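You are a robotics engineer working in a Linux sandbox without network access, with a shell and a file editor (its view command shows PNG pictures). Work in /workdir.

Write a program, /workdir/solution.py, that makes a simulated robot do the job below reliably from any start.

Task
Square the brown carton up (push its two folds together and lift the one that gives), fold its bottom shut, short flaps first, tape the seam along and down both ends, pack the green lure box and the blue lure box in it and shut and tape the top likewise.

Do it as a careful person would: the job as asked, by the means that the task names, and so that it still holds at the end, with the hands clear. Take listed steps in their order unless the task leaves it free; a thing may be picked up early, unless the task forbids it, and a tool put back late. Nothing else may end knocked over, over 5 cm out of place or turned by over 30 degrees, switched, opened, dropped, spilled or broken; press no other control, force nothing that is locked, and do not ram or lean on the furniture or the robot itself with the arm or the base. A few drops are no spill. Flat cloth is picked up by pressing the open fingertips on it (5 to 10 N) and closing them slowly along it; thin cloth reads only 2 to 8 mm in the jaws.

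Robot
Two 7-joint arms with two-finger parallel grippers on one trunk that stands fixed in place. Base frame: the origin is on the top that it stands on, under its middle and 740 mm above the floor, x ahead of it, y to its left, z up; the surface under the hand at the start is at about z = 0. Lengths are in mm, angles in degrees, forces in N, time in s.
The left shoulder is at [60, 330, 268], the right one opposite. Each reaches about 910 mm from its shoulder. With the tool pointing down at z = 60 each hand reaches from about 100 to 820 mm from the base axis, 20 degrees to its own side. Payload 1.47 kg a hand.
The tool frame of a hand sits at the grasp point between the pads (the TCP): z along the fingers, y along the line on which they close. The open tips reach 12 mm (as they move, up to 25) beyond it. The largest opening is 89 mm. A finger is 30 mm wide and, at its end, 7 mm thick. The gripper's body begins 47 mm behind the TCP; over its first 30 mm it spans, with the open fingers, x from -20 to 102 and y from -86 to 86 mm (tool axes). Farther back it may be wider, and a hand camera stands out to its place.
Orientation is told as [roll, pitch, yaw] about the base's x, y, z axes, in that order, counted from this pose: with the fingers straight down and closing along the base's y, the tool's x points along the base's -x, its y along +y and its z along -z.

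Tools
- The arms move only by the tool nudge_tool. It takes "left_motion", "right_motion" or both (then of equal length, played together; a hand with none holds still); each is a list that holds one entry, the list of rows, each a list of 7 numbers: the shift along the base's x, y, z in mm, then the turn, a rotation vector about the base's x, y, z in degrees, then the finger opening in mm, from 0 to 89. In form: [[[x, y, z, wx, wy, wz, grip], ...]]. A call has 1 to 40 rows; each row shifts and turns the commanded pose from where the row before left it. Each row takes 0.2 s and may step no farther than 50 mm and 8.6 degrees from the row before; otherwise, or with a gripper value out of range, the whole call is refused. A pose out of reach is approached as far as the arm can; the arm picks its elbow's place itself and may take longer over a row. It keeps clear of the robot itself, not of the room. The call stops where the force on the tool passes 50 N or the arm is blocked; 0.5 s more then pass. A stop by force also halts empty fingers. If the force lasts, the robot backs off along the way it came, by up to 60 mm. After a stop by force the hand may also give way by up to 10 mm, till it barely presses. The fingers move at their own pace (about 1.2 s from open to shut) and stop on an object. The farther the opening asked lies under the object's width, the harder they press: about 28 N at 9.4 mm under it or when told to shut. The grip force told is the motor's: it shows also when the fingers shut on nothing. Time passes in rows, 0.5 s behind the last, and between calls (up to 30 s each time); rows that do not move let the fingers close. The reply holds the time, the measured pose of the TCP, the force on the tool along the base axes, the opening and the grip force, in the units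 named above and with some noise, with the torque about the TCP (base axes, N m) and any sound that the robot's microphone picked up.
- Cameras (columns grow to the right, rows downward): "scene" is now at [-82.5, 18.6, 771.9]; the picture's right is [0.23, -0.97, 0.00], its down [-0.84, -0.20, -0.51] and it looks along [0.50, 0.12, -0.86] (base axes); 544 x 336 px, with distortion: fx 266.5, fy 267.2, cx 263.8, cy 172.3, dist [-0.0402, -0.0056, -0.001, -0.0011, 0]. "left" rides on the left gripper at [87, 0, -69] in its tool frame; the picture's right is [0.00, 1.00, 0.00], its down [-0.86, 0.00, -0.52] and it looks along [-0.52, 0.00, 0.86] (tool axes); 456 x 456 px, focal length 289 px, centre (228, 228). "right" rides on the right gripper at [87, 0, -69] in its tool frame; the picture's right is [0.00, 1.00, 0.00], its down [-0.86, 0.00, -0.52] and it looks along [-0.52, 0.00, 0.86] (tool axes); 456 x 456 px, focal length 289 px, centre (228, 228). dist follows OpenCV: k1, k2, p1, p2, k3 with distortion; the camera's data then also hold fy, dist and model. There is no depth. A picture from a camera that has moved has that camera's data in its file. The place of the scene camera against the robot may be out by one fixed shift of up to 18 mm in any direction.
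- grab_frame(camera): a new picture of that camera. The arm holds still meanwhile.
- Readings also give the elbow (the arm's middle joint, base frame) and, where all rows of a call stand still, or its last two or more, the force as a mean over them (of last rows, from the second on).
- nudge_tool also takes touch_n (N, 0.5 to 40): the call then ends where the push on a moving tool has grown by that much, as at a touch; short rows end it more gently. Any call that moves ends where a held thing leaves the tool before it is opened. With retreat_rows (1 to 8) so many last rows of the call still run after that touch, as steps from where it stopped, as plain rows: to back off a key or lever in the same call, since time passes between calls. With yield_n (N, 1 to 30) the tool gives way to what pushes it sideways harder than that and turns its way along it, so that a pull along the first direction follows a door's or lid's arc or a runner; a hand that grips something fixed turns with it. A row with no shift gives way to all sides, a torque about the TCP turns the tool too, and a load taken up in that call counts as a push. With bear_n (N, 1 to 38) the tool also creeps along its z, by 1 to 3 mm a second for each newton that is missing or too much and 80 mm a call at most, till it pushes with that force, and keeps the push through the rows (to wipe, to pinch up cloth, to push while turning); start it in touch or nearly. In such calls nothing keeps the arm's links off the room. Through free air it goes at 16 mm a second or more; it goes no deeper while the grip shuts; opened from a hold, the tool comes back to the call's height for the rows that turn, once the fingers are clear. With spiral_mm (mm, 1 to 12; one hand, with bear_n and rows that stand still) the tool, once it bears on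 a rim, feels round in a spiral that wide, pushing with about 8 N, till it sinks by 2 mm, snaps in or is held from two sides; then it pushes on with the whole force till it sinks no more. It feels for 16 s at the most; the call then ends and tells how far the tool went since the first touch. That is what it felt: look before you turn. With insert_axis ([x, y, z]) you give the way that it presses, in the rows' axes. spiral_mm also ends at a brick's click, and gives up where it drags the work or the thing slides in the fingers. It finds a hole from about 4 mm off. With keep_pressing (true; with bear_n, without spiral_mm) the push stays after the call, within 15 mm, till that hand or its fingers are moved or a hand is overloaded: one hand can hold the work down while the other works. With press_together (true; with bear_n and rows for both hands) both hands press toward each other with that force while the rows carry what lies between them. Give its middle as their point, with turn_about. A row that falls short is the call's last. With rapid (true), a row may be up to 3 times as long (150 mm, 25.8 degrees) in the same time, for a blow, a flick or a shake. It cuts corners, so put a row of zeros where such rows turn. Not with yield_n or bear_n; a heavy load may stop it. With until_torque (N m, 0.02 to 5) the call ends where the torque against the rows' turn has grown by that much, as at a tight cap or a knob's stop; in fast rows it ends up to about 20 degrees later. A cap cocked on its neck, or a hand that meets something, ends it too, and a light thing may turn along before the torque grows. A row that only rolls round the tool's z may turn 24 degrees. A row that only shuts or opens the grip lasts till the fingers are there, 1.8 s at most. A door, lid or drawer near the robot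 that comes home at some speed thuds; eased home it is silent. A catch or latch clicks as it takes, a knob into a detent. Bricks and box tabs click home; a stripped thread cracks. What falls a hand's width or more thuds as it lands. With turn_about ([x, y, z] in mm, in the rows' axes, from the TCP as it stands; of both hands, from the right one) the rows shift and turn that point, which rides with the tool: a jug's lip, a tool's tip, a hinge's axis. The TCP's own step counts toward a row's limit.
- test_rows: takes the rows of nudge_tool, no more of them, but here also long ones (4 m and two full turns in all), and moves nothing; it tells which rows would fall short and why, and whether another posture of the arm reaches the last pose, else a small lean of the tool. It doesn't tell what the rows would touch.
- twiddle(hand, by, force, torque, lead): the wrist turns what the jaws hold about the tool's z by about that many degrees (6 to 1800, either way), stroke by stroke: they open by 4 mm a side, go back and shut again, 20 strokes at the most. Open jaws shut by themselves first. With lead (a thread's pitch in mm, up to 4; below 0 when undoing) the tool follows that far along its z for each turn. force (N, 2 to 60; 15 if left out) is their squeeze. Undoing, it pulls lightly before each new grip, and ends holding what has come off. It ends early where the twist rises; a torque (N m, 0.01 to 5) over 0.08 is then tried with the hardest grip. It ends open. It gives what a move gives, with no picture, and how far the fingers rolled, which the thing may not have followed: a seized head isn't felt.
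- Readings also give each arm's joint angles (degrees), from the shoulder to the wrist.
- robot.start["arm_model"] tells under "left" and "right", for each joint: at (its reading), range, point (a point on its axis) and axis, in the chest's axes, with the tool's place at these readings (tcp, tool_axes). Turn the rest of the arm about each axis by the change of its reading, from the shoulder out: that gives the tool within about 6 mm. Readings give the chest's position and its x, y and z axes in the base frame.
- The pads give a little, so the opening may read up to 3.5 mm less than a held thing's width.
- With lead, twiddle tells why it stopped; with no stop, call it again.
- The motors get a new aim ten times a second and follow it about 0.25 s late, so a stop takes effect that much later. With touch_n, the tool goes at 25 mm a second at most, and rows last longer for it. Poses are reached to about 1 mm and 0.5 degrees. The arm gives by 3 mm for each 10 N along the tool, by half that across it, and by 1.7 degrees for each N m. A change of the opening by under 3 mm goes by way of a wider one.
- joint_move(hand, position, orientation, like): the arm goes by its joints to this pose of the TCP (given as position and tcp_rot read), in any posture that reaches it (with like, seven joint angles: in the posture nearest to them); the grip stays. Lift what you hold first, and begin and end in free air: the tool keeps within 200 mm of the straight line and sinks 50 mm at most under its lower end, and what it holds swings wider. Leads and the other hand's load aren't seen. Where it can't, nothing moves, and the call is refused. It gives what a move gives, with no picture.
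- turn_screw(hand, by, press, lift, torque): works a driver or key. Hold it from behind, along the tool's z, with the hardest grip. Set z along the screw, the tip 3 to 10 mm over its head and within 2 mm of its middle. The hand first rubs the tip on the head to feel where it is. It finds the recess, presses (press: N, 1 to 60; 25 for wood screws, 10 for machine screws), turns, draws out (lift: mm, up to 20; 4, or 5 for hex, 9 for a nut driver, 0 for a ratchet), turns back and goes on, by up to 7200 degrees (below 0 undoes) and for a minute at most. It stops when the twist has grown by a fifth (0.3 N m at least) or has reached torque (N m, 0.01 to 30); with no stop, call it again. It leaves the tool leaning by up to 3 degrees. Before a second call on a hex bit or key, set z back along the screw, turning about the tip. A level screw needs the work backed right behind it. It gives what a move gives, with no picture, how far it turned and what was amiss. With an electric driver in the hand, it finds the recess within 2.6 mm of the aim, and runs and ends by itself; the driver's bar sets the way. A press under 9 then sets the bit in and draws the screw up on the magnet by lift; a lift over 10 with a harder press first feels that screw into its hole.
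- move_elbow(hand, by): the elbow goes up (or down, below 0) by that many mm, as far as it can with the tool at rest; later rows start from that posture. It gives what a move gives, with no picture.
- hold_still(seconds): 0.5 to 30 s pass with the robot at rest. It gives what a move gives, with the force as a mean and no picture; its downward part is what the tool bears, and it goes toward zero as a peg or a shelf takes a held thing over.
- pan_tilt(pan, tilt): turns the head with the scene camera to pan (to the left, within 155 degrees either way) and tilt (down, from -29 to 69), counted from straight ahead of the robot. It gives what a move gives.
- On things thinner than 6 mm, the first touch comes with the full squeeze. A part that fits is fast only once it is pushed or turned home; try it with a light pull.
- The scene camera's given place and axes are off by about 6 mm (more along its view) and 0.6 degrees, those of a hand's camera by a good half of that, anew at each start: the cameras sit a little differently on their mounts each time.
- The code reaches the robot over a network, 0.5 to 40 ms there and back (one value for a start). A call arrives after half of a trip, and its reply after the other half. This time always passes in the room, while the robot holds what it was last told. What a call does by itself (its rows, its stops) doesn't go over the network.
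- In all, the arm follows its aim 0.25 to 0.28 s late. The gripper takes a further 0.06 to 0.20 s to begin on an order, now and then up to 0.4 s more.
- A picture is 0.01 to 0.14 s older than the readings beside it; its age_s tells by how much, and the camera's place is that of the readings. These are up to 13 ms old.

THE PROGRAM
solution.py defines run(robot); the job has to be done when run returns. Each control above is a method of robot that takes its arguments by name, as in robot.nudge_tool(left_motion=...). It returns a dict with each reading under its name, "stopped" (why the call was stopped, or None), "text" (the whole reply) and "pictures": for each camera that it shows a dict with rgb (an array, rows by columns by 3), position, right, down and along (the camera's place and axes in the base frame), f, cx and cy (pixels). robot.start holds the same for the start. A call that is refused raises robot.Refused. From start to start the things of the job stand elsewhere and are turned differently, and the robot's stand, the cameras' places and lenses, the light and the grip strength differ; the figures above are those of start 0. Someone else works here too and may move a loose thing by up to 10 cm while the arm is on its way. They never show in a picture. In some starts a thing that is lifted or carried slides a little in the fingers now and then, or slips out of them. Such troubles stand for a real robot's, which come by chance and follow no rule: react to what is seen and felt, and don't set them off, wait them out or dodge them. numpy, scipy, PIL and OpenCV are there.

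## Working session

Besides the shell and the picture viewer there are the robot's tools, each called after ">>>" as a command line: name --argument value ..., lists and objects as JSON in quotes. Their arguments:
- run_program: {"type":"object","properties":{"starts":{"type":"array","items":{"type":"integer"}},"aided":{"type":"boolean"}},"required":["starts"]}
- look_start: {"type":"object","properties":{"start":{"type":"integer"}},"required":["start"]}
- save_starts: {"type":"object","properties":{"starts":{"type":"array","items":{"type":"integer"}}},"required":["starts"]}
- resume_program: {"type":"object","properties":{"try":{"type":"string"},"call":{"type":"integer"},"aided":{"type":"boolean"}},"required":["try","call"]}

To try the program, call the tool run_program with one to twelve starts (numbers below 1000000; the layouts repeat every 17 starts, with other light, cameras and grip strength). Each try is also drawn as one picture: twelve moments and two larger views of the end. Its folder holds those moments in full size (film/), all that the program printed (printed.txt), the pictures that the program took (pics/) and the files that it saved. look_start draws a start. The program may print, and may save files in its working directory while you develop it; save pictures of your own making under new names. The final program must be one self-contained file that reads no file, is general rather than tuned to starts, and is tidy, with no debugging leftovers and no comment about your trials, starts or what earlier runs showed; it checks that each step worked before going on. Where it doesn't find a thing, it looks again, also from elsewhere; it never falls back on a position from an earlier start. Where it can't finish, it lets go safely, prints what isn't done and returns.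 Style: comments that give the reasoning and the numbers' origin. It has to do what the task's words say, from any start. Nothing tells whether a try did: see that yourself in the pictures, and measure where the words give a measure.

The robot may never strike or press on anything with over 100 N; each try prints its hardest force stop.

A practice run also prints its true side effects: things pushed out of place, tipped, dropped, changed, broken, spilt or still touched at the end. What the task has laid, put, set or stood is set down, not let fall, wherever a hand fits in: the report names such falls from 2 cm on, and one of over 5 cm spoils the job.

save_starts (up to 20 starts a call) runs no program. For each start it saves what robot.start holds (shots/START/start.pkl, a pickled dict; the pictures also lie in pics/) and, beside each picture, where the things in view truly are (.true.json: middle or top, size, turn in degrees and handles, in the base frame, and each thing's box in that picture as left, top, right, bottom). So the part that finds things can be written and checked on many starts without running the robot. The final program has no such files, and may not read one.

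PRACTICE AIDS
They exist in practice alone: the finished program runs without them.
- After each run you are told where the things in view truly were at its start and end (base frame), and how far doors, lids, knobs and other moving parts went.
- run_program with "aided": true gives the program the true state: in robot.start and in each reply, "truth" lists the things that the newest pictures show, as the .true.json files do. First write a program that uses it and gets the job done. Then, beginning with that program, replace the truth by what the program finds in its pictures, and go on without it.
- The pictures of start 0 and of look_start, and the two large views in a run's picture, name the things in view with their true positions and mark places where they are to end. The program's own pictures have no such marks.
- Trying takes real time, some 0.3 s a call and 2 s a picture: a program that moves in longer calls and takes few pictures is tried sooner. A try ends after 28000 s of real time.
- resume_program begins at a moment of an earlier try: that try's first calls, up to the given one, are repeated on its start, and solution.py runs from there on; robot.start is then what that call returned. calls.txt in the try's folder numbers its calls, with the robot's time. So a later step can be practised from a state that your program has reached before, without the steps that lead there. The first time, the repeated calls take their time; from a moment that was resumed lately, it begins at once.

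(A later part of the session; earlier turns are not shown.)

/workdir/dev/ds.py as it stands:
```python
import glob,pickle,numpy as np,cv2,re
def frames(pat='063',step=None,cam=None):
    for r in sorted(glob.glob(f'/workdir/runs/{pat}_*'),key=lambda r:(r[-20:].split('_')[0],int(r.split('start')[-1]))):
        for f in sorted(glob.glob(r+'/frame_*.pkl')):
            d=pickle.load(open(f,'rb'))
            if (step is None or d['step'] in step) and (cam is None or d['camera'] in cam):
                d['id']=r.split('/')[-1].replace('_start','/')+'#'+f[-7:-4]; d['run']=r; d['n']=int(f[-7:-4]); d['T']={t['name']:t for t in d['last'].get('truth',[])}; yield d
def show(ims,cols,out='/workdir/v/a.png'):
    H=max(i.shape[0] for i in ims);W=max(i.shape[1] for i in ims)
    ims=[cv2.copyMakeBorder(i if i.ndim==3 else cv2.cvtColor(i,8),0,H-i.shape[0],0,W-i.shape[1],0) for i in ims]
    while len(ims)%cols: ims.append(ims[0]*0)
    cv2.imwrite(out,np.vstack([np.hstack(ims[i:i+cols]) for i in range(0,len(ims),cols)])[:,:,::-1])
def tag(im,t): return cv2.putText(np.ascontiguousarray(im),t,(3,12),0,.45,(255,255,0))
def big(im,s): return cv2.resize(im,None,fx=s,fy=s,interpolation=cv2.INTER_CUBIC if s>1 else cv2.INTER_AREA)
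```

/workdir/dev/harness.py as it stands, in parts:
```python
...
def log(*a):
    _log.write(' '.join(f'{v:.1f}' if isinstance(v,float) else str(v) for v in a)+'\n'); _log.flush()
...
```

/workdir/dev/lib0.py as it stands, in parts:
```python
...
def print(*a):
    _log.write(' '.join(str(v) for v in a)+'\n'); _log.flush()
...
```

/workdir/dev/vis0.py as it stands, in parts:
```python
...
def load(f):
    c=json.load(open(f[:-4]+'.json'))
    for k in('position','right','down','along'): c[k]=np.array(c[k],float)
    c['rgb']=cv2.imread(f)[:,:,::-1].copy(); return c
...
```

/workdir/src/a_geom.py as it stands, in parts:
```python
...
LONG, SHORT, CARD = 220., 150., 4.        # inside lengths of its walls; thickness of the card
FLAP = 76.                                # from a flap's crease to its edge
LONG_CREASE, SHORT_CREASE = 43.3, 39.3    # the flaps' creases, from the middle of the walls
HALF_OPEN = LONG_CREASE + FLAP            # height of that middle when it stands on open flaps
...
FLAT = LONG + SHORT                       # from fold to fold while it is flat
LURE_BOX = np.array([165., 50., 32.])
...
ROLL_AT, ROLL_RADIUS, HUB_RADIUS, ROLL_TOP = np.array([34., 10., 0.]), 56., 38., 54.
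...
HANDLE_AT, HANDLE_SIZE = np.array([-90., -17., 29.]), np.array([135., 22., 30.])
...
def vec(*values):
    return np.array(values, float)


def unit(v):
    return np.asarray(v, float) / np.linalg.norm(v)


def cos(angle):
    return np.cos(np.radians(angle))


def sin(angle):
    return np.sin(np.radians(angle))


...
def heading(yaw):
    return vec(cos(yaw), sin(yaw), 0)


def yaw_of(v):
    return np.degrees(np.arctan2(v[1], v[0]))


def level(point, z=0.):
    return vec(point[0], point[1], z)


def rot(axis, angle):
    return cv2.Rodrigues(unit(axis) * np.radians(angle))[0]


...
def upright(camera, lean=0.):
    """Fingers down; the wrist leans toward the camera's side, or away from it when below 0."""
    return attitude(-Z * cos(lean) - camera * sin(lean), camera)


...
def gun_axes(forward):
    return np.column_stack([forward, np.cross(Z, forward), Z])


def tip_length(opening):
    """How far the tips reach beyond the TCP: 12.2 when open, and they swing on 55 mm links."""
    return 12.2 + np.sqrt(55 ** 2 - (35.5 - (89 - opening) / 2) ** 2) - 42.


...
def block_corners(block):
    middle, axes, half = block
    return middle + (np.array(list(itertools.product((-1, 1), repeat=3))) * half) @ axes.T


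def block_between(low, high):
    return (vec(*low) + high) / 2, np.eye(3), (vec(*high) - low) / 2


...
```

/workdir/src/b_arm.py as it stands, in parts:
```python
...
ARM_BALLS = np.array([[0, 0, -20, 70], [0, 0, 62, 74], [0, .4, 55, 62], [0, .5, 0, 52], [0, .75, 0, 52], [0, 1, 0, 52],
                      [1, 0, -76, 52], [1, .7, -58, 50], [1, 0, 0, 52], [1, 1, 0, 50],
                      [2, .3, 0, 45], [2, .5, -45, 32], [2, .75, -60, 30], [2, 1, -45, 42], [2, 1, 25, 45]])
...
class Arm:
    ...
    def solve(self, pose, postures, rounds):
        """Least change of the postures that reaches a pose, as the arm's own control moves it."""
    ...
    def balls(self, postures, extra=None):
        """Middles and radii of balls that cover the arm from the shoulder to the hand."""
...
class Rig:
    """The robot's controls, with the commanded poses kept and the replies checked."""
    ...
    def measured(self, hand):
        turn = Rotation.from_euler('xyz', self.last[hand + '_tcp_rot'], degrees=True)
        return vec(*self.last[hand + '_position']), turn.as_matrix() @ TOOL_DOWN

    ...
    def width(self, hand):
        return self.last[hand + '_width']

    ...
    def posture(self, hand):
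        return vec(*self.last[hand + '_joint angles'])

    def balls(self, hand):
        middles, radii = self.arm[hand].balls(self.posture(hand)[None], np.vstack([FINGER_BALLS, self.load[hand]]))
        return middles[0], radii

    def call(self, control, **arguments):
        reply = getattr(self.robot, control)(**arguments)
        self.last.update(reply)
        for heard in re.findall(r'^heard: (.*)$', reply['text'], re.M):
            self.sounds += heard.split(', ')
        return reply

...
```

View /workdir/v/a.png

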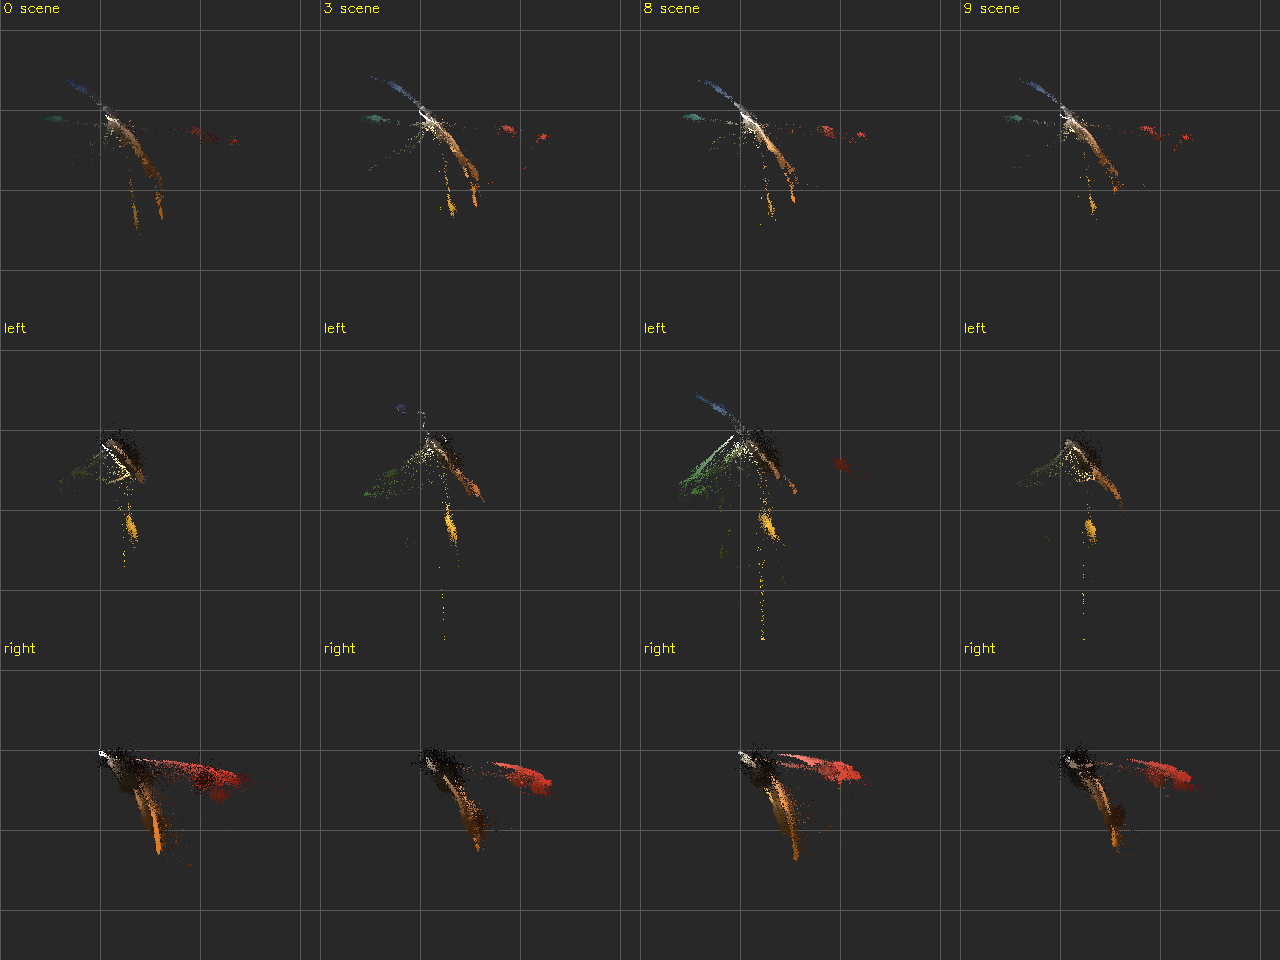

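```bash
cd /workdir/dev; python3 - <<'E'
import pickle
for n in range(17):
    d=pickle.load(open(f'/workdir/shots/{n}/start.pkl','rb'))['pictures']
    print(n,d['scene'].get('model'),d['scene']['dist'][:2],[(round(d[c]['f']),'dist' in d[c],d[c]['rgb'].shape[0]) for c in('left','right')],end='; ') if n<17 and n%3==0 else None
E
cat > ../src/c_eyes.py <<'E'

# ---------------------------------------------------------------------------------------------
# Seeing: each thing is found by fitting its outline to the pixels of its colour
# ---------------------------------------------------------------------------------------------

FREE_BENCH = (-45, -680), (495, 395)      # within these corners only the job's things and two socks lie
BALL = np.array([unit(v) for v in itertools.product((-1, 0, 1), repeat=3) if any(v)]) * 1.05


def ramp(values, low, high):
    return np.clip((values - low) / (high - low), 0, 1).astype(np.float32)


def ring(middle, radius):
    return middle + radius * np.array([heading(angle) for angle in range(0, 360, 15)])


def sleeve(skew=0., short=0., far=0., near=0., lower=0.):
    """The corners of the carton's walls and flaps about its middle, with the walls upright.

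    The upper flaps are folded in by the angles short, far and near, and the lower ones by lower."""
    across = rot(Z, -skew) @ X
    panels = []
    for side in (1, -1):
        for middle, run, crease, angle in ((across * side * SHORT / 2, Y * LONG / 2, LONG_CREASE, far if side > 0 else near),
                                           (Y * side * LONG / 2, across * SHORT / 2, SHORT_CREASE, short)):
            out = unit(np.cross(run, Z))
            out *= np.sign(out @ middle)
            bend = [middle + out * CARD / 2 + Z * crease * up for up in (-1, 1)]
            edge = [at + FLAP * (Z * up * cos(fold) - out * sin(fold)) for at, up, fold in zip(bend, (-1, 1), (lower, angle))]
            for one, other in ((edge[0], bend[0]), bend, (bend[1], edge[1])):
                thick = unit(np.cross(run, other - one)) * CARD / 2
                panels.append([end + a * run + b * thick for end in (one, other) for a in (-1, 1) for b in (-1, 1)])
    return np.array(panels)


def standing_shape(x, y, yaw, skew, short, far, near, waist):
    return sleeve(skew, short, far, near, 90 * (waist < HALF_OPEN)) @ rot(Z, yaw - 90).T + vec(x, y, waist)


def lying_shape(x, y, yaw, opened):
    """On a long wall, with the left fold at x, y."""
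    fold = rot(Z, opened - 90) @ X * -SHORT / 2 + Y * LONG / 2
    across = heading(yaw)
    return (sleeve(90 - opened) - fold) @ np.array([Z, across, np.cross(Z, across)]) + vec(x, y, CARD)


def lure_shape(x, y, yaw, height=LURE_BOX[2] / 2, size=LURE_BOX):
    return block_corners((vec(x, y, height), gun_axes(heading(yaw)), size / 2))[None]


def red_parts(origin, axes):
    """The gun's hub and handle."""
    parts = ring(ROLL_AT + Z * ROLL_TOP, HUB_RADIUS), block_corners((HANDLE_AT, np.eye(3), HANDLE_SIZE / 2))
    return [origin + part @ axes.T for part in parts]


class View:
    """One picture without lens distortion. Its colours are log ratios to green, counted from the bench's."""

    def __init__(self, picture):
        rgb = picture['rgb'].astype(np.float32)
        self.position = vec(*picture['position'])
        self.axes = np.array([picture[axis] for axis in ('right', 'down', 'along')], float)
        self.focal = vec(picture['f'], picture.get('fy', picture['f']))
        self.centre = vec(picture['cx'], picture['cy'])
        if 'dist' in picture:
            lens = np.vstack([np.column_stack([np.diag(self.focal), self.centre - .5]), Z])
            rgb = cv2.undistort(rgb, lens, vec(*picture['dist']))
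        if rgb.shape[0] > 400:      # a hand's camera is close enough to spare half its pixels
            rgb = cv2.resize(rgb, None, fx=.5, fy=.5, interpolation=cv2.INTER_AREA)
            self.focal, self.centre = self.focal / 2, self.centre / 2
        logs = np.log(rgb + 4)      # the 4 keeps the grain of dark pixels from looking coloured
        self.light, self.tint = logs.mean(axis=2), logs[..., [0, 2]] - logs[..., [1]]
        self.size = np.array(rgb.shape[1::-1])
        self.seen = np.ones_like(self.light)

    def project(self, points):
        local = (points - self.position) @ self.axes.T
        return np.clip(local[..., :2] / np.maximum(local[..., 2:], 10) * self.focal + self.centre, -2000, 2000)

    def on_plane(self, height):
        """Where each pixel's ray meets a level plane."""
        pixels = np.stack(np.meshgrid(*map(np.arange, self.size)), axis=-1) + .5
        rays = (pixels - self.centre) / self.focal @ self.axes[:2] + self.axes[2]
        return self.position + rays * (height - self.position[2]) / np.minimum(rays[..., 2:], -1e-3)

    def over_bench(self, height=0.):
        places = self.on_plane(height)[..., :2]
        return ((places > FREE_BENCH[0]) & (places < FREE_BENCH[1])).all(axis=-1)

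    def sample(self, layer, points):
        pixels = (self.project(points) - .5).astype(np.float32).reshape(-1, 1, 2)
        return cv2.remap(layer, pixels, None, cv2.INTER_LINEAR).reshape(points.shape[:-1])

    def paint(self, solids, low=(0, 0), high=None, fine=4):
        """How much of each pixel some convex solids cover."""
        size = (self.size if high is None else high) - np.array(low)
        canvas = np.zeros(size[::-1] * fine, np.uint8)
        for solid in solids:
            corners = np.round(((self.project(solid) - low) * fine - .5) * 16).astype(np.int32)
            cv2.fillConvexPoly(canvas, cv2.convexHull(corners), 255, cv2.LINE_8, 4)
        return cv2.resize(canvas, size.tolist(), interpolation=cv2.INTER_AREA).astype(np.float32) / 255

    def hide(self, solids):
        self.seen *= 1 - self.paint([s for s in solids if ((s - self.position) @ self.axes[2]).max() > 30], fine=1)

    def bench_colour(self):
        """The bench's tint and brightness: the commonest of the paler colours that lie on it."""
        samples = np.dstack([self.tint, self.light])[self.over_bench() & (self.seen > 0)]
        samples = samples[(np.abs(samples[:, :2] - (.1, -.15)) < .25).all(axis=1) & (samples[:, 2] > 3.7)]
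        if len(samples) < 500:
            return None
        middle = np.median(samples, axis=0)
        return np.median(samples[np.abs(samples[:, :2] - middle[:2]).sum(axis=1) < .15], axis=0)

    def sort_colours(self, bench):
        """Against the bench, card reads (0.3, -0.4), the gun (1.1, -0.2), tape (0.5, -1.1), green
        (-0.4, -0.45) and blue (-0.4, 0.45). Each ramp is centred half way there."""
        red, blue = np.moveaxis(self.tint - bench[:2], 2, 0)
        self.light = self.light - bench[2]
        self.colour = {'card': ramp(np.minimum(2.6 * red, -2 * blue), .2, .6), 'red': ramp(red + blue, .15, .55),
                       'orange': ramp(np.minimum(-blue - red, 1.5 * red), .25, .55),
                       'green': ramp(np.minimum(-red, .1 - blue), .04, .24), 'blue': ramp(np.minimum(blue, .05 - red), .08, .28),
                       'grey': ramp(np.maximum(np.abs(red), np.abs(blue)), .26, .16) * ramp(self.light, .45, .25)}

    def agreement(self, solids, marked, known):
        """Overlap over union of some solids and the marked pixels near them, as far as these are known."""
        painted = self.paint(solids, fine=2)
        near = cv2.dilate(painted, np.ones((15, 15))) * known
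        return (np.minimum(painted, marked) * near).sum() / ((np.maximum(painted, marked) * near).sum() + 20)

    def fit(self, shape, start, spread, marked, known, blurs=(6, 3, 1.2)):
        """The values for which shape(*values) covers the marked pixels best, by Gauss-Newton from coarse
        to fine. spread tells how far each value may be expected to lie from its start."""
        start, spread = vec(*start), vec(*spread)
        values = start.copy()
        for blur in blurs:
            outline = self.project(np.vstack(shape(*values)))
            low = np.clip(outline.min(axis=0) - 4 * blur - 4, 0, self.size - 2).astype(int)
            high = np.clip(outline.max(axis=0) + 4 * blur + 4, low + 2, self.size).astype(int)
            window = np.s_[low[1]:high[1], low[0]:high[0]]

            def miss(values):
                painted = self.paint(shape(*values), low, high, 4 if blur < 2 else 2)
                return cv2.GaussianBlur((painted - marked[window]) * known[window], (0, 0), blur).ravel().astype(float)

            # Each value is tried by as much as shifts the outline by half the blur.
            moved = [np.abs(self.project(np.vstack(shape(*(values + .1 * d)))) - outline).max() for d in np.eye(len(values))]
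            steps = np.minimum(.05 * blur / (vec(*moved) + 1e-9), spread)
            trust = .5 / blur / spread ** 2        # an edge's place is good to about 0.15 pixels
            for turn in range(8):
                if turn % 4 == 0:
                    slopes = np.column_stack([miss(values + d) - miss(values - d) for d in np.diag(steps)]) / (2 * steps)
                change = np.linalg.solve(slopes.T @ slopes + np.diag(trust), slopes.T @ miss(values) + trust * (values - start))
                change /= max(np.abs(change / steps).max() / 4, 1)
                values -= change
                if np.abs(change / steps).max() < .1:
                    break
        return values

    def search(self, shape, guesses, spread, marked, known, blob, tries=2):
        """Shift each guess (x, y, ...) onto a blob, and fit the likeliest. Tells the agreement and the values."""
        places = self.on_plane(np.vstack(shape(*guesses[0]))[:, 2].mean())[..., :2].reshape(-1, 2)

        def centred(guess):
            guess = vec(*guess)
            guess[:2] += np.average(places, 0, blob.ravel()) - np.vstack(shape(*guess)).mean(axis=0)[:2]
            painted = self.paint(shape(*guess), fine=1) * self.seen + 1e-9
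            guess[:2] += np.clip(np.average(places, 0, blob.ravel()) - np.average(places, 0, painted.ravel()), -60, 60)
            return guess

        guesses = sorted(map(centred, guesses), key=lambda guess: -self.agreement(shape(*guess), marked, known))
        fits = [self.fit(shape, guess, spread, marked, known) for guess in guesses[:tries]]
        return max(((self.agreement(shape(*values), marked, known), values) for values in fits), key=lambda pair: pair[0])

    def largest(self, marked, height, joined=1):
        """The largest patch of marked pixels over the free bench, and its area in square mm at that height."""
        patches = (marked * self.seen > .5) & self.over_bench(height)
        count, labels = cv2.connectedComponents(cv2.dilate(patches.astype(np.uint8), np.ones((joined, joined))))
        depth = (self.on_plane(height) - self.position) @ self.axes[2]
        areas = np.bincount(labels[patches], depth[patches] ** 3, count) / self.focal.prod() / (self.position[2] - height)
        return (patches & (labels == areas.argmax())).astype(np.float32), areas.max()

    # ----- the things -----

    def card(self):
        """Beyond the free bench, the floor and the leaflet's drawings look like card and tell nothing."""
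        marked = self.colour['card']
        return marked, self.seen * np.where(self.over_bench(), 1, 1 - marked).astype(np.float32)

    def find_lying(self, openings):
        marked, known = self.card()
        blob, area = self.largest(marked * known, 10)
        if area < 20000:
            return 0, None
        flat = max(openings) < 10
        guesses = [(0, 0, yaw, opened) for yaw in range(0, 180, 15) for opened in openings]
        score, (x, y, yaw, opened) = self.search(lying_shape, guesses, (200, 200, 50, .1 if flat else 30), marked, known, blob, 3)
        fold, across = vec(x, y, 0), heading(yaw)
        if flat and self.slit(fold, across) < self.slit(fold - across * FLAT, -across):
            fold, across = fold - across * FLAT, -across
        return score, (fold, across, opened)

    def slit(self, fold, across):
        """How dark a line shows between the flaps, a short wall's length from a fold."""
        lengthwise = np.outer(np.r_[-110:-49:5, 50:111:5], np.cross(across, Z))
        points = fold + Z * 13 - np.outer(SHORT + np.arange(-21, 22, 1.5), across)[:, None] + lengthwise
        weights = self.sample(self.seen, points).min(axis=0)
        profile = self.sample(self.light, points) @ weights / (weights.sum() + 3)
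        return ((profile[:-8] + profile[8:]) / 2 - profile[4:-4]).max()

    def find_standing(self, waist, flaps, skews):
        def shape(*values):
            return standing_shape(*values, waist)

        marked, known = self.card()
        blob, area = self.largest(marked * known, 0)
        if area < 15000:
            return 0, None
        guesses = [(0, 0, yaw, skew, *flaps) for yaw in range(15, 181, 15) for skew in skews]
        return self.search(shape, guesses, (200, 200, 50, 20 if len(skews) > 1 else 1.5, 10, 10, 10), marked, known, blob)

    def find_lure(self, name, height=LURE_BOX[2] / 2, size=LURE_BOX):
        """The label and any glare lie within the coloured border, or else count as unknown."""
        blob, area = self.largest(self.colour[name], height, 7)
        if area < 900:
            return 0, None
        hull = cv2.fillConvexPoly(np.zeros_like(blob), cv2.convexHull(cv2.findNonZero(blob)), 1)
        marked = np.maximum(cv2.erode(hull, np.ones((3, 3))), self.colour[name] * cv2.dilate(hull, np.ones((5, 5))))
        known = self.seen * np.minimum(marked + self.colour['grey'] + .15, 1)
        return self.search(lambda *values: lure_shape(*values, height, size), [(0, 0, yaw) for yaw in range(0, 180, 15)],
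                           (200, 200, 50), marked, known, hull, 1)

    def find_gun(self):
        """The hub is the red patch inside the orange roll; the handle may point any way from there."""
        def shape(x, y, yaw):
            axes = gun_axes(heading(yaw))
            return red_parts(vec(x, y, 0) - axes @ ROLL_AT, axes)

        roll, area = self.largest(self.colour['orange'] * (self.on_plane(ROLL_TOP)[..., 1] < -200), ROLL_TOP, 3)
        if area < 2000:
            return 0, None
        marked = self.colour['red']
        hub = cv2.fillConvexPoly(np.zeros_like(roll), cv2.convexHull(cv2.findNonZero(roll)), 1) * marked
        if hub.sum() < 20:
            return 0, None
        x, y, _ = np.average(self.on_plane(ROLL_TOP).reshape(-1, 3), 0, hub.ravel())
        yaw = max(range(0, 360, 6), key=lambda yaw: (self.paint(shape(x, y, yaw)[1:], fine=1) * marked).sum())
        x, y, yaw = self.fit(shape, (x, y, yaw), (50, 50, 30), marked, self.seen, (3, 1.2))
        return self.agreement(shape(x, y, yaw), marked, self.seen), (vec(x, y, 0) - gun_axes(heading(yaw)) @ ROLL_AT, heading(yaw))


def finger_solids(opening):
    """The fingers and their links in the tool's axes, a little too large."""
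    return [block_corners(block_between((-x, opening / 2 + inner, low), (x, opening / 2 + outer, tip_length(opening) + high))) * vec(1, side, 1)
            for side in (1, -1) for x, inner, outer, low, high in ((17, -1, 12, -40, 2), (20, 0, 24, -70, -18), (21, 0, 42, -70, -45))]


class Eyes:
    """Takes pictures, finds the things in them, and keeps the rig's map of the things up to date."""

    def __init__(self, rig):
        self.rig = rig
        self.bench = {}                                   # its colour in each camera
        self.correction = np.zeros(3), np.eye(3)          # of the head camera's place and axes

    def picture(self, camera='scene'):
        rig = self.rig
        view = View(rig.call('grab_frame', camera=camera)['pictures'][camera])
        if camera == 'scene':
            view.position, view.axes = view.position + self.correction[0], view.axes @ self.correction[1].T
        for hand in HANDS:
            tcp, axes = rig.measured(hand)
            middles, radii = rig.arm[hand].balls(rig.posture(hand)[None])
            count = len(ARM_BALLS) if hand == camera else len(radii)
            view.hide([middle + BALL * radius for middle, radius in zip(middles[0, :count], radii)])
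            view.hide([tcp + solid @ axes.T for solid in finger_solids(rig.width(hand))])
            view.hide([np.vstack([ring(level(rig.arm[hand].base, z), radius) for z, radius in ((0, 66), (250, 52))])])
        view.hide([block_corners(block_between((-100, -40, 0), (x, 40, z))) for x, z in ((15, 130), (-30, 500))])     # the mast
        if camera not in self.bench:
            self.bench[camera] = view.bench_colour()
        view.sort_colours(self.bench[camera])
        return view
E
cat > vt.py <<'E'
import sys,time
from ds import *
exec(''.join(open('/workdir/src/'+f).read() for f in('a_geom.py','b_arm.py','c_eyes.py')))
np.set_printoptions(precision=1,suppress=True,linewidth=200)
class R:
    def __init__(s,d): s.start=d['last']; s.d=d
    def grab_frame(s,camera): return dict(s.d['last'],text='',pictures={s.d['camera']:s.d['pic']})
_E={}
def eyes_for(d):
    if d['run'] not in _E: _E[d['run']]=Eyes(Rig(R(d)))
    e=_E[d['run']]; e.rig.robot.d=d; e.rig.last=dict(d['last']); return e
def view_of(d): return eyes_for(d).picture(d['camera'])
def overlay(v,d,solids=(),layer=None,S=3,box=None):
    rgb=d['pic']['rgb']
    if 'dist' in d['pic']: rgb=cv2.undistort(rgb,np.vstack([np.column_stack([np.diag(v.focal), v.centre - .5]), Z]),vec(*d['pic']['dist']))
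    im=cv2.resize(rgb,tuple((v.size*S).tolist()),interpolation=cv2.INTER_CUBIC).astype(np.float32)*1.3
    if layer is not None: im=im*.45+cv2.resize(layer,tuple((v.size*S).tolist()),interpolation=0)[...,None]*vec(120,120,120)
    im[...,2]+=cv2.resize(1-v.seen,tuple((v.size*S).tolist()),interpolation=0)*90
    im=np.clip(im,0,255).astype(np.uint8)
    for s in solids: cv2.polylines(im,[cv2.convexHull(((v.project(s)*S-.5)*16).astype(np.int32))],True,(0,255,0),1,cv2.LINE_AA,4)
    if box: im=im[box[1]*S:box[3]*S,box[0]*S:box[2]*S]
    return tag(im,d['id'])
def T(d,key): return next((t for n,t in d['T'].items() if n.endswith(key)),None)
def true_flat(d):
    w=T(d,'inside')
    if w: u=heading(w['yaw']+180); return level(w['top'])+np.cross(u,Z)*37+u*110,u
def true_standing(d,waist):
    th=90
    for k,f in (('back wall',lambda a:180-a),('left wall',lambda a:a),('right wall',lambda a:a)):
        if T(d,k): th=f(T(d,k)['now'])
    f=d['T'].get('brown carton')
    if f: u=heading(f['yaw']); u*=np.sign(u[1]); a=np.cross(u,Z); return level(f['centre'])+(a*sin(th)-u*cos(th))*76*(1 if waist>100 else -1),yaw_of(u),90-th
    f=T(d,'inside')
    if f: u=heading(f['yaw']); u*=np.sign(u[1]); return level(f['top']),yaw_of(u),90-th
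E
python3 - <<'E'
from vt import *
ims=[]
for d in frames(step=(0,)):
    if d['id'][:6] in('063/0#','063/3#') and d['n']<8:
        v=view_of(d); print(d['id'],d['camera'],np.round(eyes_for(d).bench[d['camera']],2).tolist())
        ims.append((d['camera'],overlay(v,d,layer=v.colour['card'],S=1 if d['camera']=='scene' else 2)))
show([i for c,i in ims if c=='scene'][::2]+[i for c,i in ims if c!='scene'][:4],2)
E
```

```text
0 radial [-0.0402 -0.0056] [(289, False, 456), (289, False, 456)]; 3 radial [-0.0402 -0.0056] [(289, False, 456), (289, False, 456)]; 6 radial [-0.0402 -0.0056] [(289, False, 456), (289, False, 456)]; 9 radial [-0.0402 -0.0056] [(289, False, 456), (289, False, 456)]; 12 radial [-0.0402 -0.0056] [(289, False, 456), (289, False, 456)]; 15 radial [-0.0402 -0.0056] [(289, False, 456), (289, False, 456)]; 063/0#005 scene [0.12999999523162842, -0.17000000178813934, 4.260000228881836]
063/0#006 right [0.10999999940395355, -0.1599999964237213, 4.710000038146973]
063/0#007 left [0.12999999523162842, -0.18000000715255737, 4.71999979019165]
063/3#004 scene [0.10999999940395355, -0.17000000178813934, 4.71999979019165]
063/3#005 right [0.09000000357627869, -0.17000000178813934, 4.840000152587891]
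063/3#006 left [0.11999999731779099, -0.18000000715255737, 4.960000038146973]
063/3#007 scene [0.10999999940395355, -0.17000000178813934, 4.71999979019165]
```

View /workdir/v/a.png

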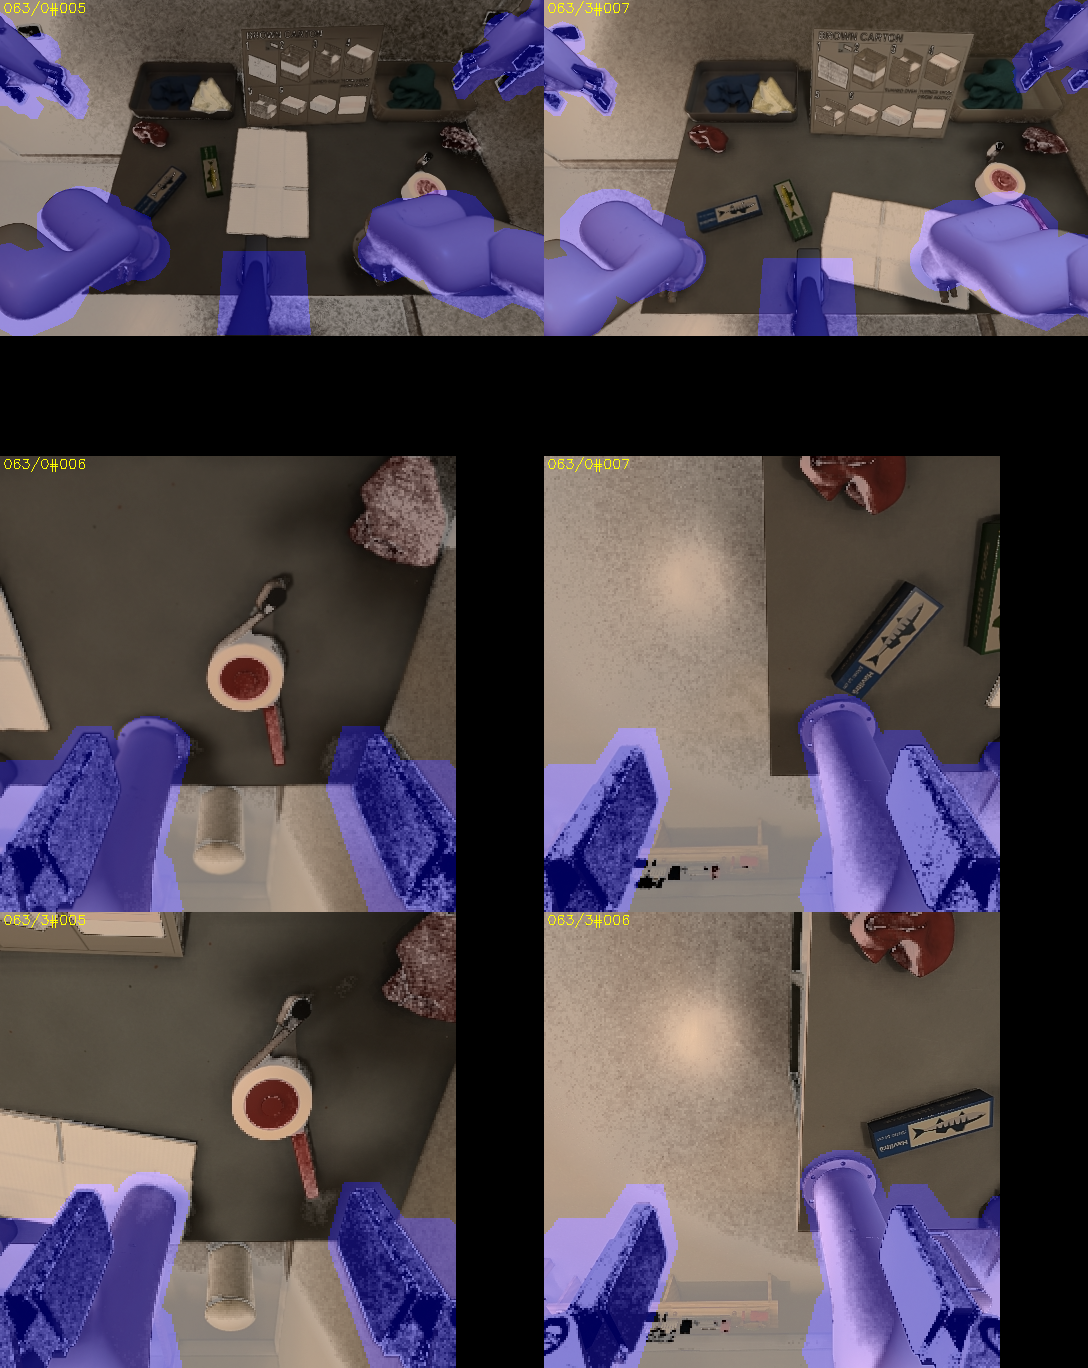

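```bash
cd /workdir; ls; ls src dev; wc -l src/*.py dev/*.py; cat src/a_geom.py
```

```text
__pycache__
dev
pics
runs
shots
solution.py
src
start0
v
dev:
b
c1.py
crop
ds.py
e1.py
e10.py
e11.py
e12.py
e13.py
e14.py
e14b.py
e15.py
e16.py
e17.py
e18.py
e19.py
e2.py
e20.py
e21.py
e3.py
e4.py
e5.py
e6.py
e7.py
e8.py
e9.py
fake.py
ff
g1.py
g2.py
g3.py
g4.py
g5.py
g6.py
g7.py
g8.py
harness.py
kin.py
last
lib0.py
mk.sh
mont.py
mv.py
off.py
ov.py
plan.py
pr
scan.py
sm
t.py
truth_eyes.py
vis0.py
vt.py
x1.py

src:
a_geom.py
b_arm.py
c_eyes.py
d_job.py
   216 src/a_geom.py
   303 src/b_arm.py
   284 src/c_eyes.py
   666 src/d_job.py
    44 dev/c1.py
    14 dev/ds.py
    21 dev/e1.py
    40 dev/e10.py
    39 dev/e11.py
    13 dev/e12.py
    21 dev/e13.py
    14 dev/e14.py
    17 dev/e14b.py
    23 dev/e15.py
    38 dev/e16.py
    34 dev/e17.py
    14 dev/e18.py
    13 dev/e19.py
    29 dev/e2.py
    24 dev/e20.py
    24 dev/e21.py
    38 dev/e3.py
    16 dev/e4.py
    14 dev/e5.py
    13 dev/e6.py
    27 dev/e7.py
    40 dev/e8.py
    24 dev/e9.py
   124 dev/fake.py
    16 dev/g1.py
     6 dev/g2.py
    10 dev/g3.py
    12 dev/g4.py
    14 dev/g5.py
    11 dev/g6.py
    14 dev/g7.py
    18 dev/g8.py
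    46 dev/harness.py
    28 dev/kin.py
   124 dev/lib0.py
    15 dev/mont.py
    13 dev/mv.py
     8 dev/off.py
    17 dev/ov.py
    64 dev/plan.py
    15 dev/scan.py
    23 dev/t.py
    61 dev/truth_eyes.py
    32 dev/vis0.py
    34 dev/vt.py
     6 dev/x1.py
  2774 total
"""Square up a flat carton, tape its bottom, pack two lure boxes and tape its top.

Lengths are in mm, angles in degrees and forces in N, all in the robot's base frame.
A pose is a pair (TCP, matrix whose columns are the tool's axes).
"""
import contextlib
import itertools
import re

import cv2
import numpy as np
from scipy.spatial.transform import Rotation

X, Y, Z = np.eye(3)
LEFT, RIGHT = HANDS = ('left', 'right')
SIDE = {LEFT: 1, RIGHT: -1}
OTHER = {LEFT: RIGHT, RIGHT: LEFT}
TOOL_DOWN = np.diag([-1., 1., -1.])       # the attitude that roll, pitch and yaw count from

# The carton, as measured with the hand cameras.
LONG, SHORT, CARD = 220., 150., 4.        # inside lengths of its walls; thickness of the card
FLAP = 76.                                # from a flap's crease to its edge
LONG_CREASE, SHORT_CREASE = 43.3, 39.3    # the flaps' creases, from the middle of the walls
HALF_OPEN = LONG_CREASE + FLAP            # height of that middle when it stands on open flaps
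HALF_SHUT = LONG_CREASE + CARD / 2        # and when it stands on shut ones
END = LONG / 2 + CARD                     # from the middle to the outside of an end wall
FLAT = LONG + SHORT                       # from fold to fold while it is flat
LURE_BOX = np.array([165., 50., 32.])
LURES = ('green', 'blue')

# The tape gun lies on its side. Its axes: a from handle to roller, c up, b = c x a; the origin is
# on the bench under the middle of its outline.
ROLL_AT, ROLL_RADIUS, HUB_RADIUS, ROLL_TOP = np.array([34., 10., 0.]), 56., 38., 54.
KNOB_RADIUS = 14.                         # it stands 4 mm proud of the hub, over the centre of mass
ROLLER_AT, ROLLER_RADIUS = np.array([141., -50., 29.]), 12.5
HANDLE_AT, HANDLE_SIZE = np.array([-90., -17., 29.]), np.array([135., 22., 30.])
GUN_BALLS = [(141, -50, 29, 28), (100, -30, 29, 35), (34, 10, 29, 62), (-70, -17, 29, 20),
             (-110, -17, 29, 20), (-145, -17, 29, 20)]     # middles and radii that cover it
GUN_GRASP = np.array([-50., -17., 32.])   # as near to the roll as the fingers fit

# Places chosen so that both arms reach all that they must with room to spare.
SQUARING_FOLD = np.array([320., 105., 0.])    # the flat carton's left fold
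DRAG_AT = 130.                                # from there to the fingers that slide it
WORK_PLACE = np.array([300., -35., 0.])       # the standing carton, its long side along y


class Trouble(Exception):
    """A step did not do what it should."""


def vec(*values):
    return np.array(values, float)


def unit(v):
    return np.asarray(v, float) / np.linalg.norm(v)


def cos(angle):
    return np.cos(np.radians(angle))


def sin(angle):
    return np.sin(np.radians(angle))


def wrap(angle, period=360):
    return (angle + period / 2) % period - period / 2


def heading(yaw):
    return vec(cos(yaw), sin(yaw), 0)


def yaw_of(v):
    return np.degrees(np.arctan2(v[1], v[0]))


def level(point, z=0.):
    return vec(point[0], point[1], z)


def rot(axis, angle):
    return cv2.Rodrigues(unit(axis) * np.radians(angle))[0]


def turn_between(start, end):
    return Rotation.from_matrix(end @ start.T).as_rotvec(degrees=True)


def attitude(along, camera):
    """Tool axes with the fingers along one direction and the camera toward another."""
    z = unit(along)
    x = unit(camera - z * (camera @ z))
    return np.column_stack([x, np.cross(z, x), z])


def upright(camera, lean=0.):
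    """Fingers down; the wrist leans toward the camera's side, or away from it when below 0."""
    return attitude(-Z * cos(lean) - camera * sin(lean), camera)


def looking_down(place, side):
    """The pose that puts the hand's camera at a place, looking straight down, on that side of the fingers."""
    axes = upright(side, -31.2)
    return place - axes @ vec(87, 0, -69), axes


def gun_axes(forward):
    return np.column_stack([forward, np.cross(Z, forward), Z])


def tip_length(opening):
    """How far the tips reach beyond the TCP: 12.2 when open, and they swing on 55 mm links."""
    return 12.2 + np.sqrt(55 ** 2 - (35.5 - (89 - opening) / 2) ** 2) - 42.


def on_tips(point, axes, opening=0.):
    """The pose that puts the fingertips' leading edge at a point below them. Tips are 30 wide."""
    edge = -15 * np.clip(axes[2, 0] / sin(3), -1, 1)
    return point - axes @ vec(edge, 0, tip_length(opening)), axes


def shifted(pose, by):
    return pose[0] + by, pose[1]


def backed_off(pose, distance):
    return shifted(pose, -pose[1][:, 2] * distance)


def swung(pose, pivot, turn):
    return pivot + turn @ (pose[0] - pivot), turn @ pose[1]


def steps_between(start, end, step, turn):
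    shift, angle = np.linalg.norm(end[0] - start[0]), np.linalg.norm(turn_between(start[1], end[1]))
    return max(1, int(np.ceil(max(shift / step, angle / turn) - 1e-6)))


def blend(start, end, count):
    """So many evenly spaced poses, the last of which is the end."""
    turn = np.radians(turn_between(start[1], end[1]))
    return [(start[0] + (end[0] - start[0]) * t, cv2.Rodrigues(turn * t)[0] @ start[1])
            for t in np.arange(1, count + 1) / count]


def block_distance(points, block):
    """Distance of points from a block (middle, axes, half sizes); below 0 inside it."""
    middle, axes, half = block
    beyond = np.abs((points - middle) @ axes) - half
    return np.linalg.norm(np.maximum(beyond, 0), axis=-1) + np.minimum(beyond.max(axis=-1), 0)


def block_corners(block):
    middle, axes, half = block
    return middle + (np.array(list(itertools.product((-1, 1), repeat=3))) * half) @ axes.T


def block_between(low, high):
    return (vec(*low) + high) / 2, np.eye(3), (vec(*high) - low) / 2


class Carton:
    """The standing carton: its middle on the bench, its long direction (to the left), its waist's height."""

    def __init__(self, middle, along, waist, skew=0.):
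        self.middle, self.along, self.waist, self.skew = level(middle), unit(level(along)), waist, skew
        self.ahead = np.cross(self.along, Z)
        self.across = rot(Z, -skew) @ self.ahead       # the way its end walls run
        self.top = waist + HALF_SHUT

    def in_place(self):
        return np.linalg.norm(self.middle - WORK_PLACE) < 25 and self.along @ Y > cos(8)

    def at(self, ahead, along, height):
        return self.middle + self.ahead * ahead + self.along * along + Z * height

    def block(self, top):
        return self.at(0, 0, top / 2), np.column_stack([self.ahead, self.along, Z]), vec(SHORT / 2 + CARD, END, top / 2)

    def on_flap(self, outward, axes, angle, radius, opening=0., aside=0.):
        """The pose in which the fingertips touch an upper flap from outside, folded in by an angle.

        radius counts from the crease to the tips' inner edge, which keeps its place on the card and so does
        not drag the carton. aside counts along the crease (to the left on a long flap, ahead on a short one)."""
        if abs(outward @ self.along) > .5:
            crease = self.at(aside, 0, self.waist + SHORT_CREASE) + outward * (LONG + CARD) / 2
        else:
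            crease = self.at(0, aside, self.waist + LONG_CREASE) + outward * (SHORT + CARD) / 2
        up, out = Z * cos(angle) - outward * sin(angle), Z * sin(angle) + outward * cos(angle)
        tips = np.array([axes @ vec(x, y * (7 + opening / 2), tip_length(opening)) for x in (-15, 15) for y in (-1, 1)])
        tcp = crease + up * radius - axes @ vec(-15 * np.sign(axes[:, 0] @ outward), 0, tip_length(opening))
        return tcp + out * (CARD / 2 - ((tcp + tips - crease) @ out).min()), axes


def lure_block(middle, along):
    return level(middle, LURE_BOX[2] / 2), np.column_stack([along, np.cross(Z, along), Z]), LURE_BOX / 2


def flat_block(fold, across):
    """The flat carton from the middle of its left fold and the direction from its right fold to that."""
    return (level(fold - across * FLAT / 2, 6), np.column_stack([np.cross(across, Z), across, Z]),
            vec(HALF_OPEN, FLAT / 2, 6))


def rim(block):
    """Points round a lying block's outline, 10 mm over the bench."""
    t = np.linspace(-1, 1, 13)
    square = np.vstack([np.column_stack([t, 0 * t + side, 0 * t]) for side in (-1, 1)])
    points = block[0] + (np.vstack([square, square[:, [1, 0, 2]]]) * block[2]) @ block[1].T
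    return points * vec(1, 1, 0) + Z * 10


def gap_between(one, other):
    return min(block_distance(rim(one), other).min(), block_distance(level(other[0], 10), one))
```

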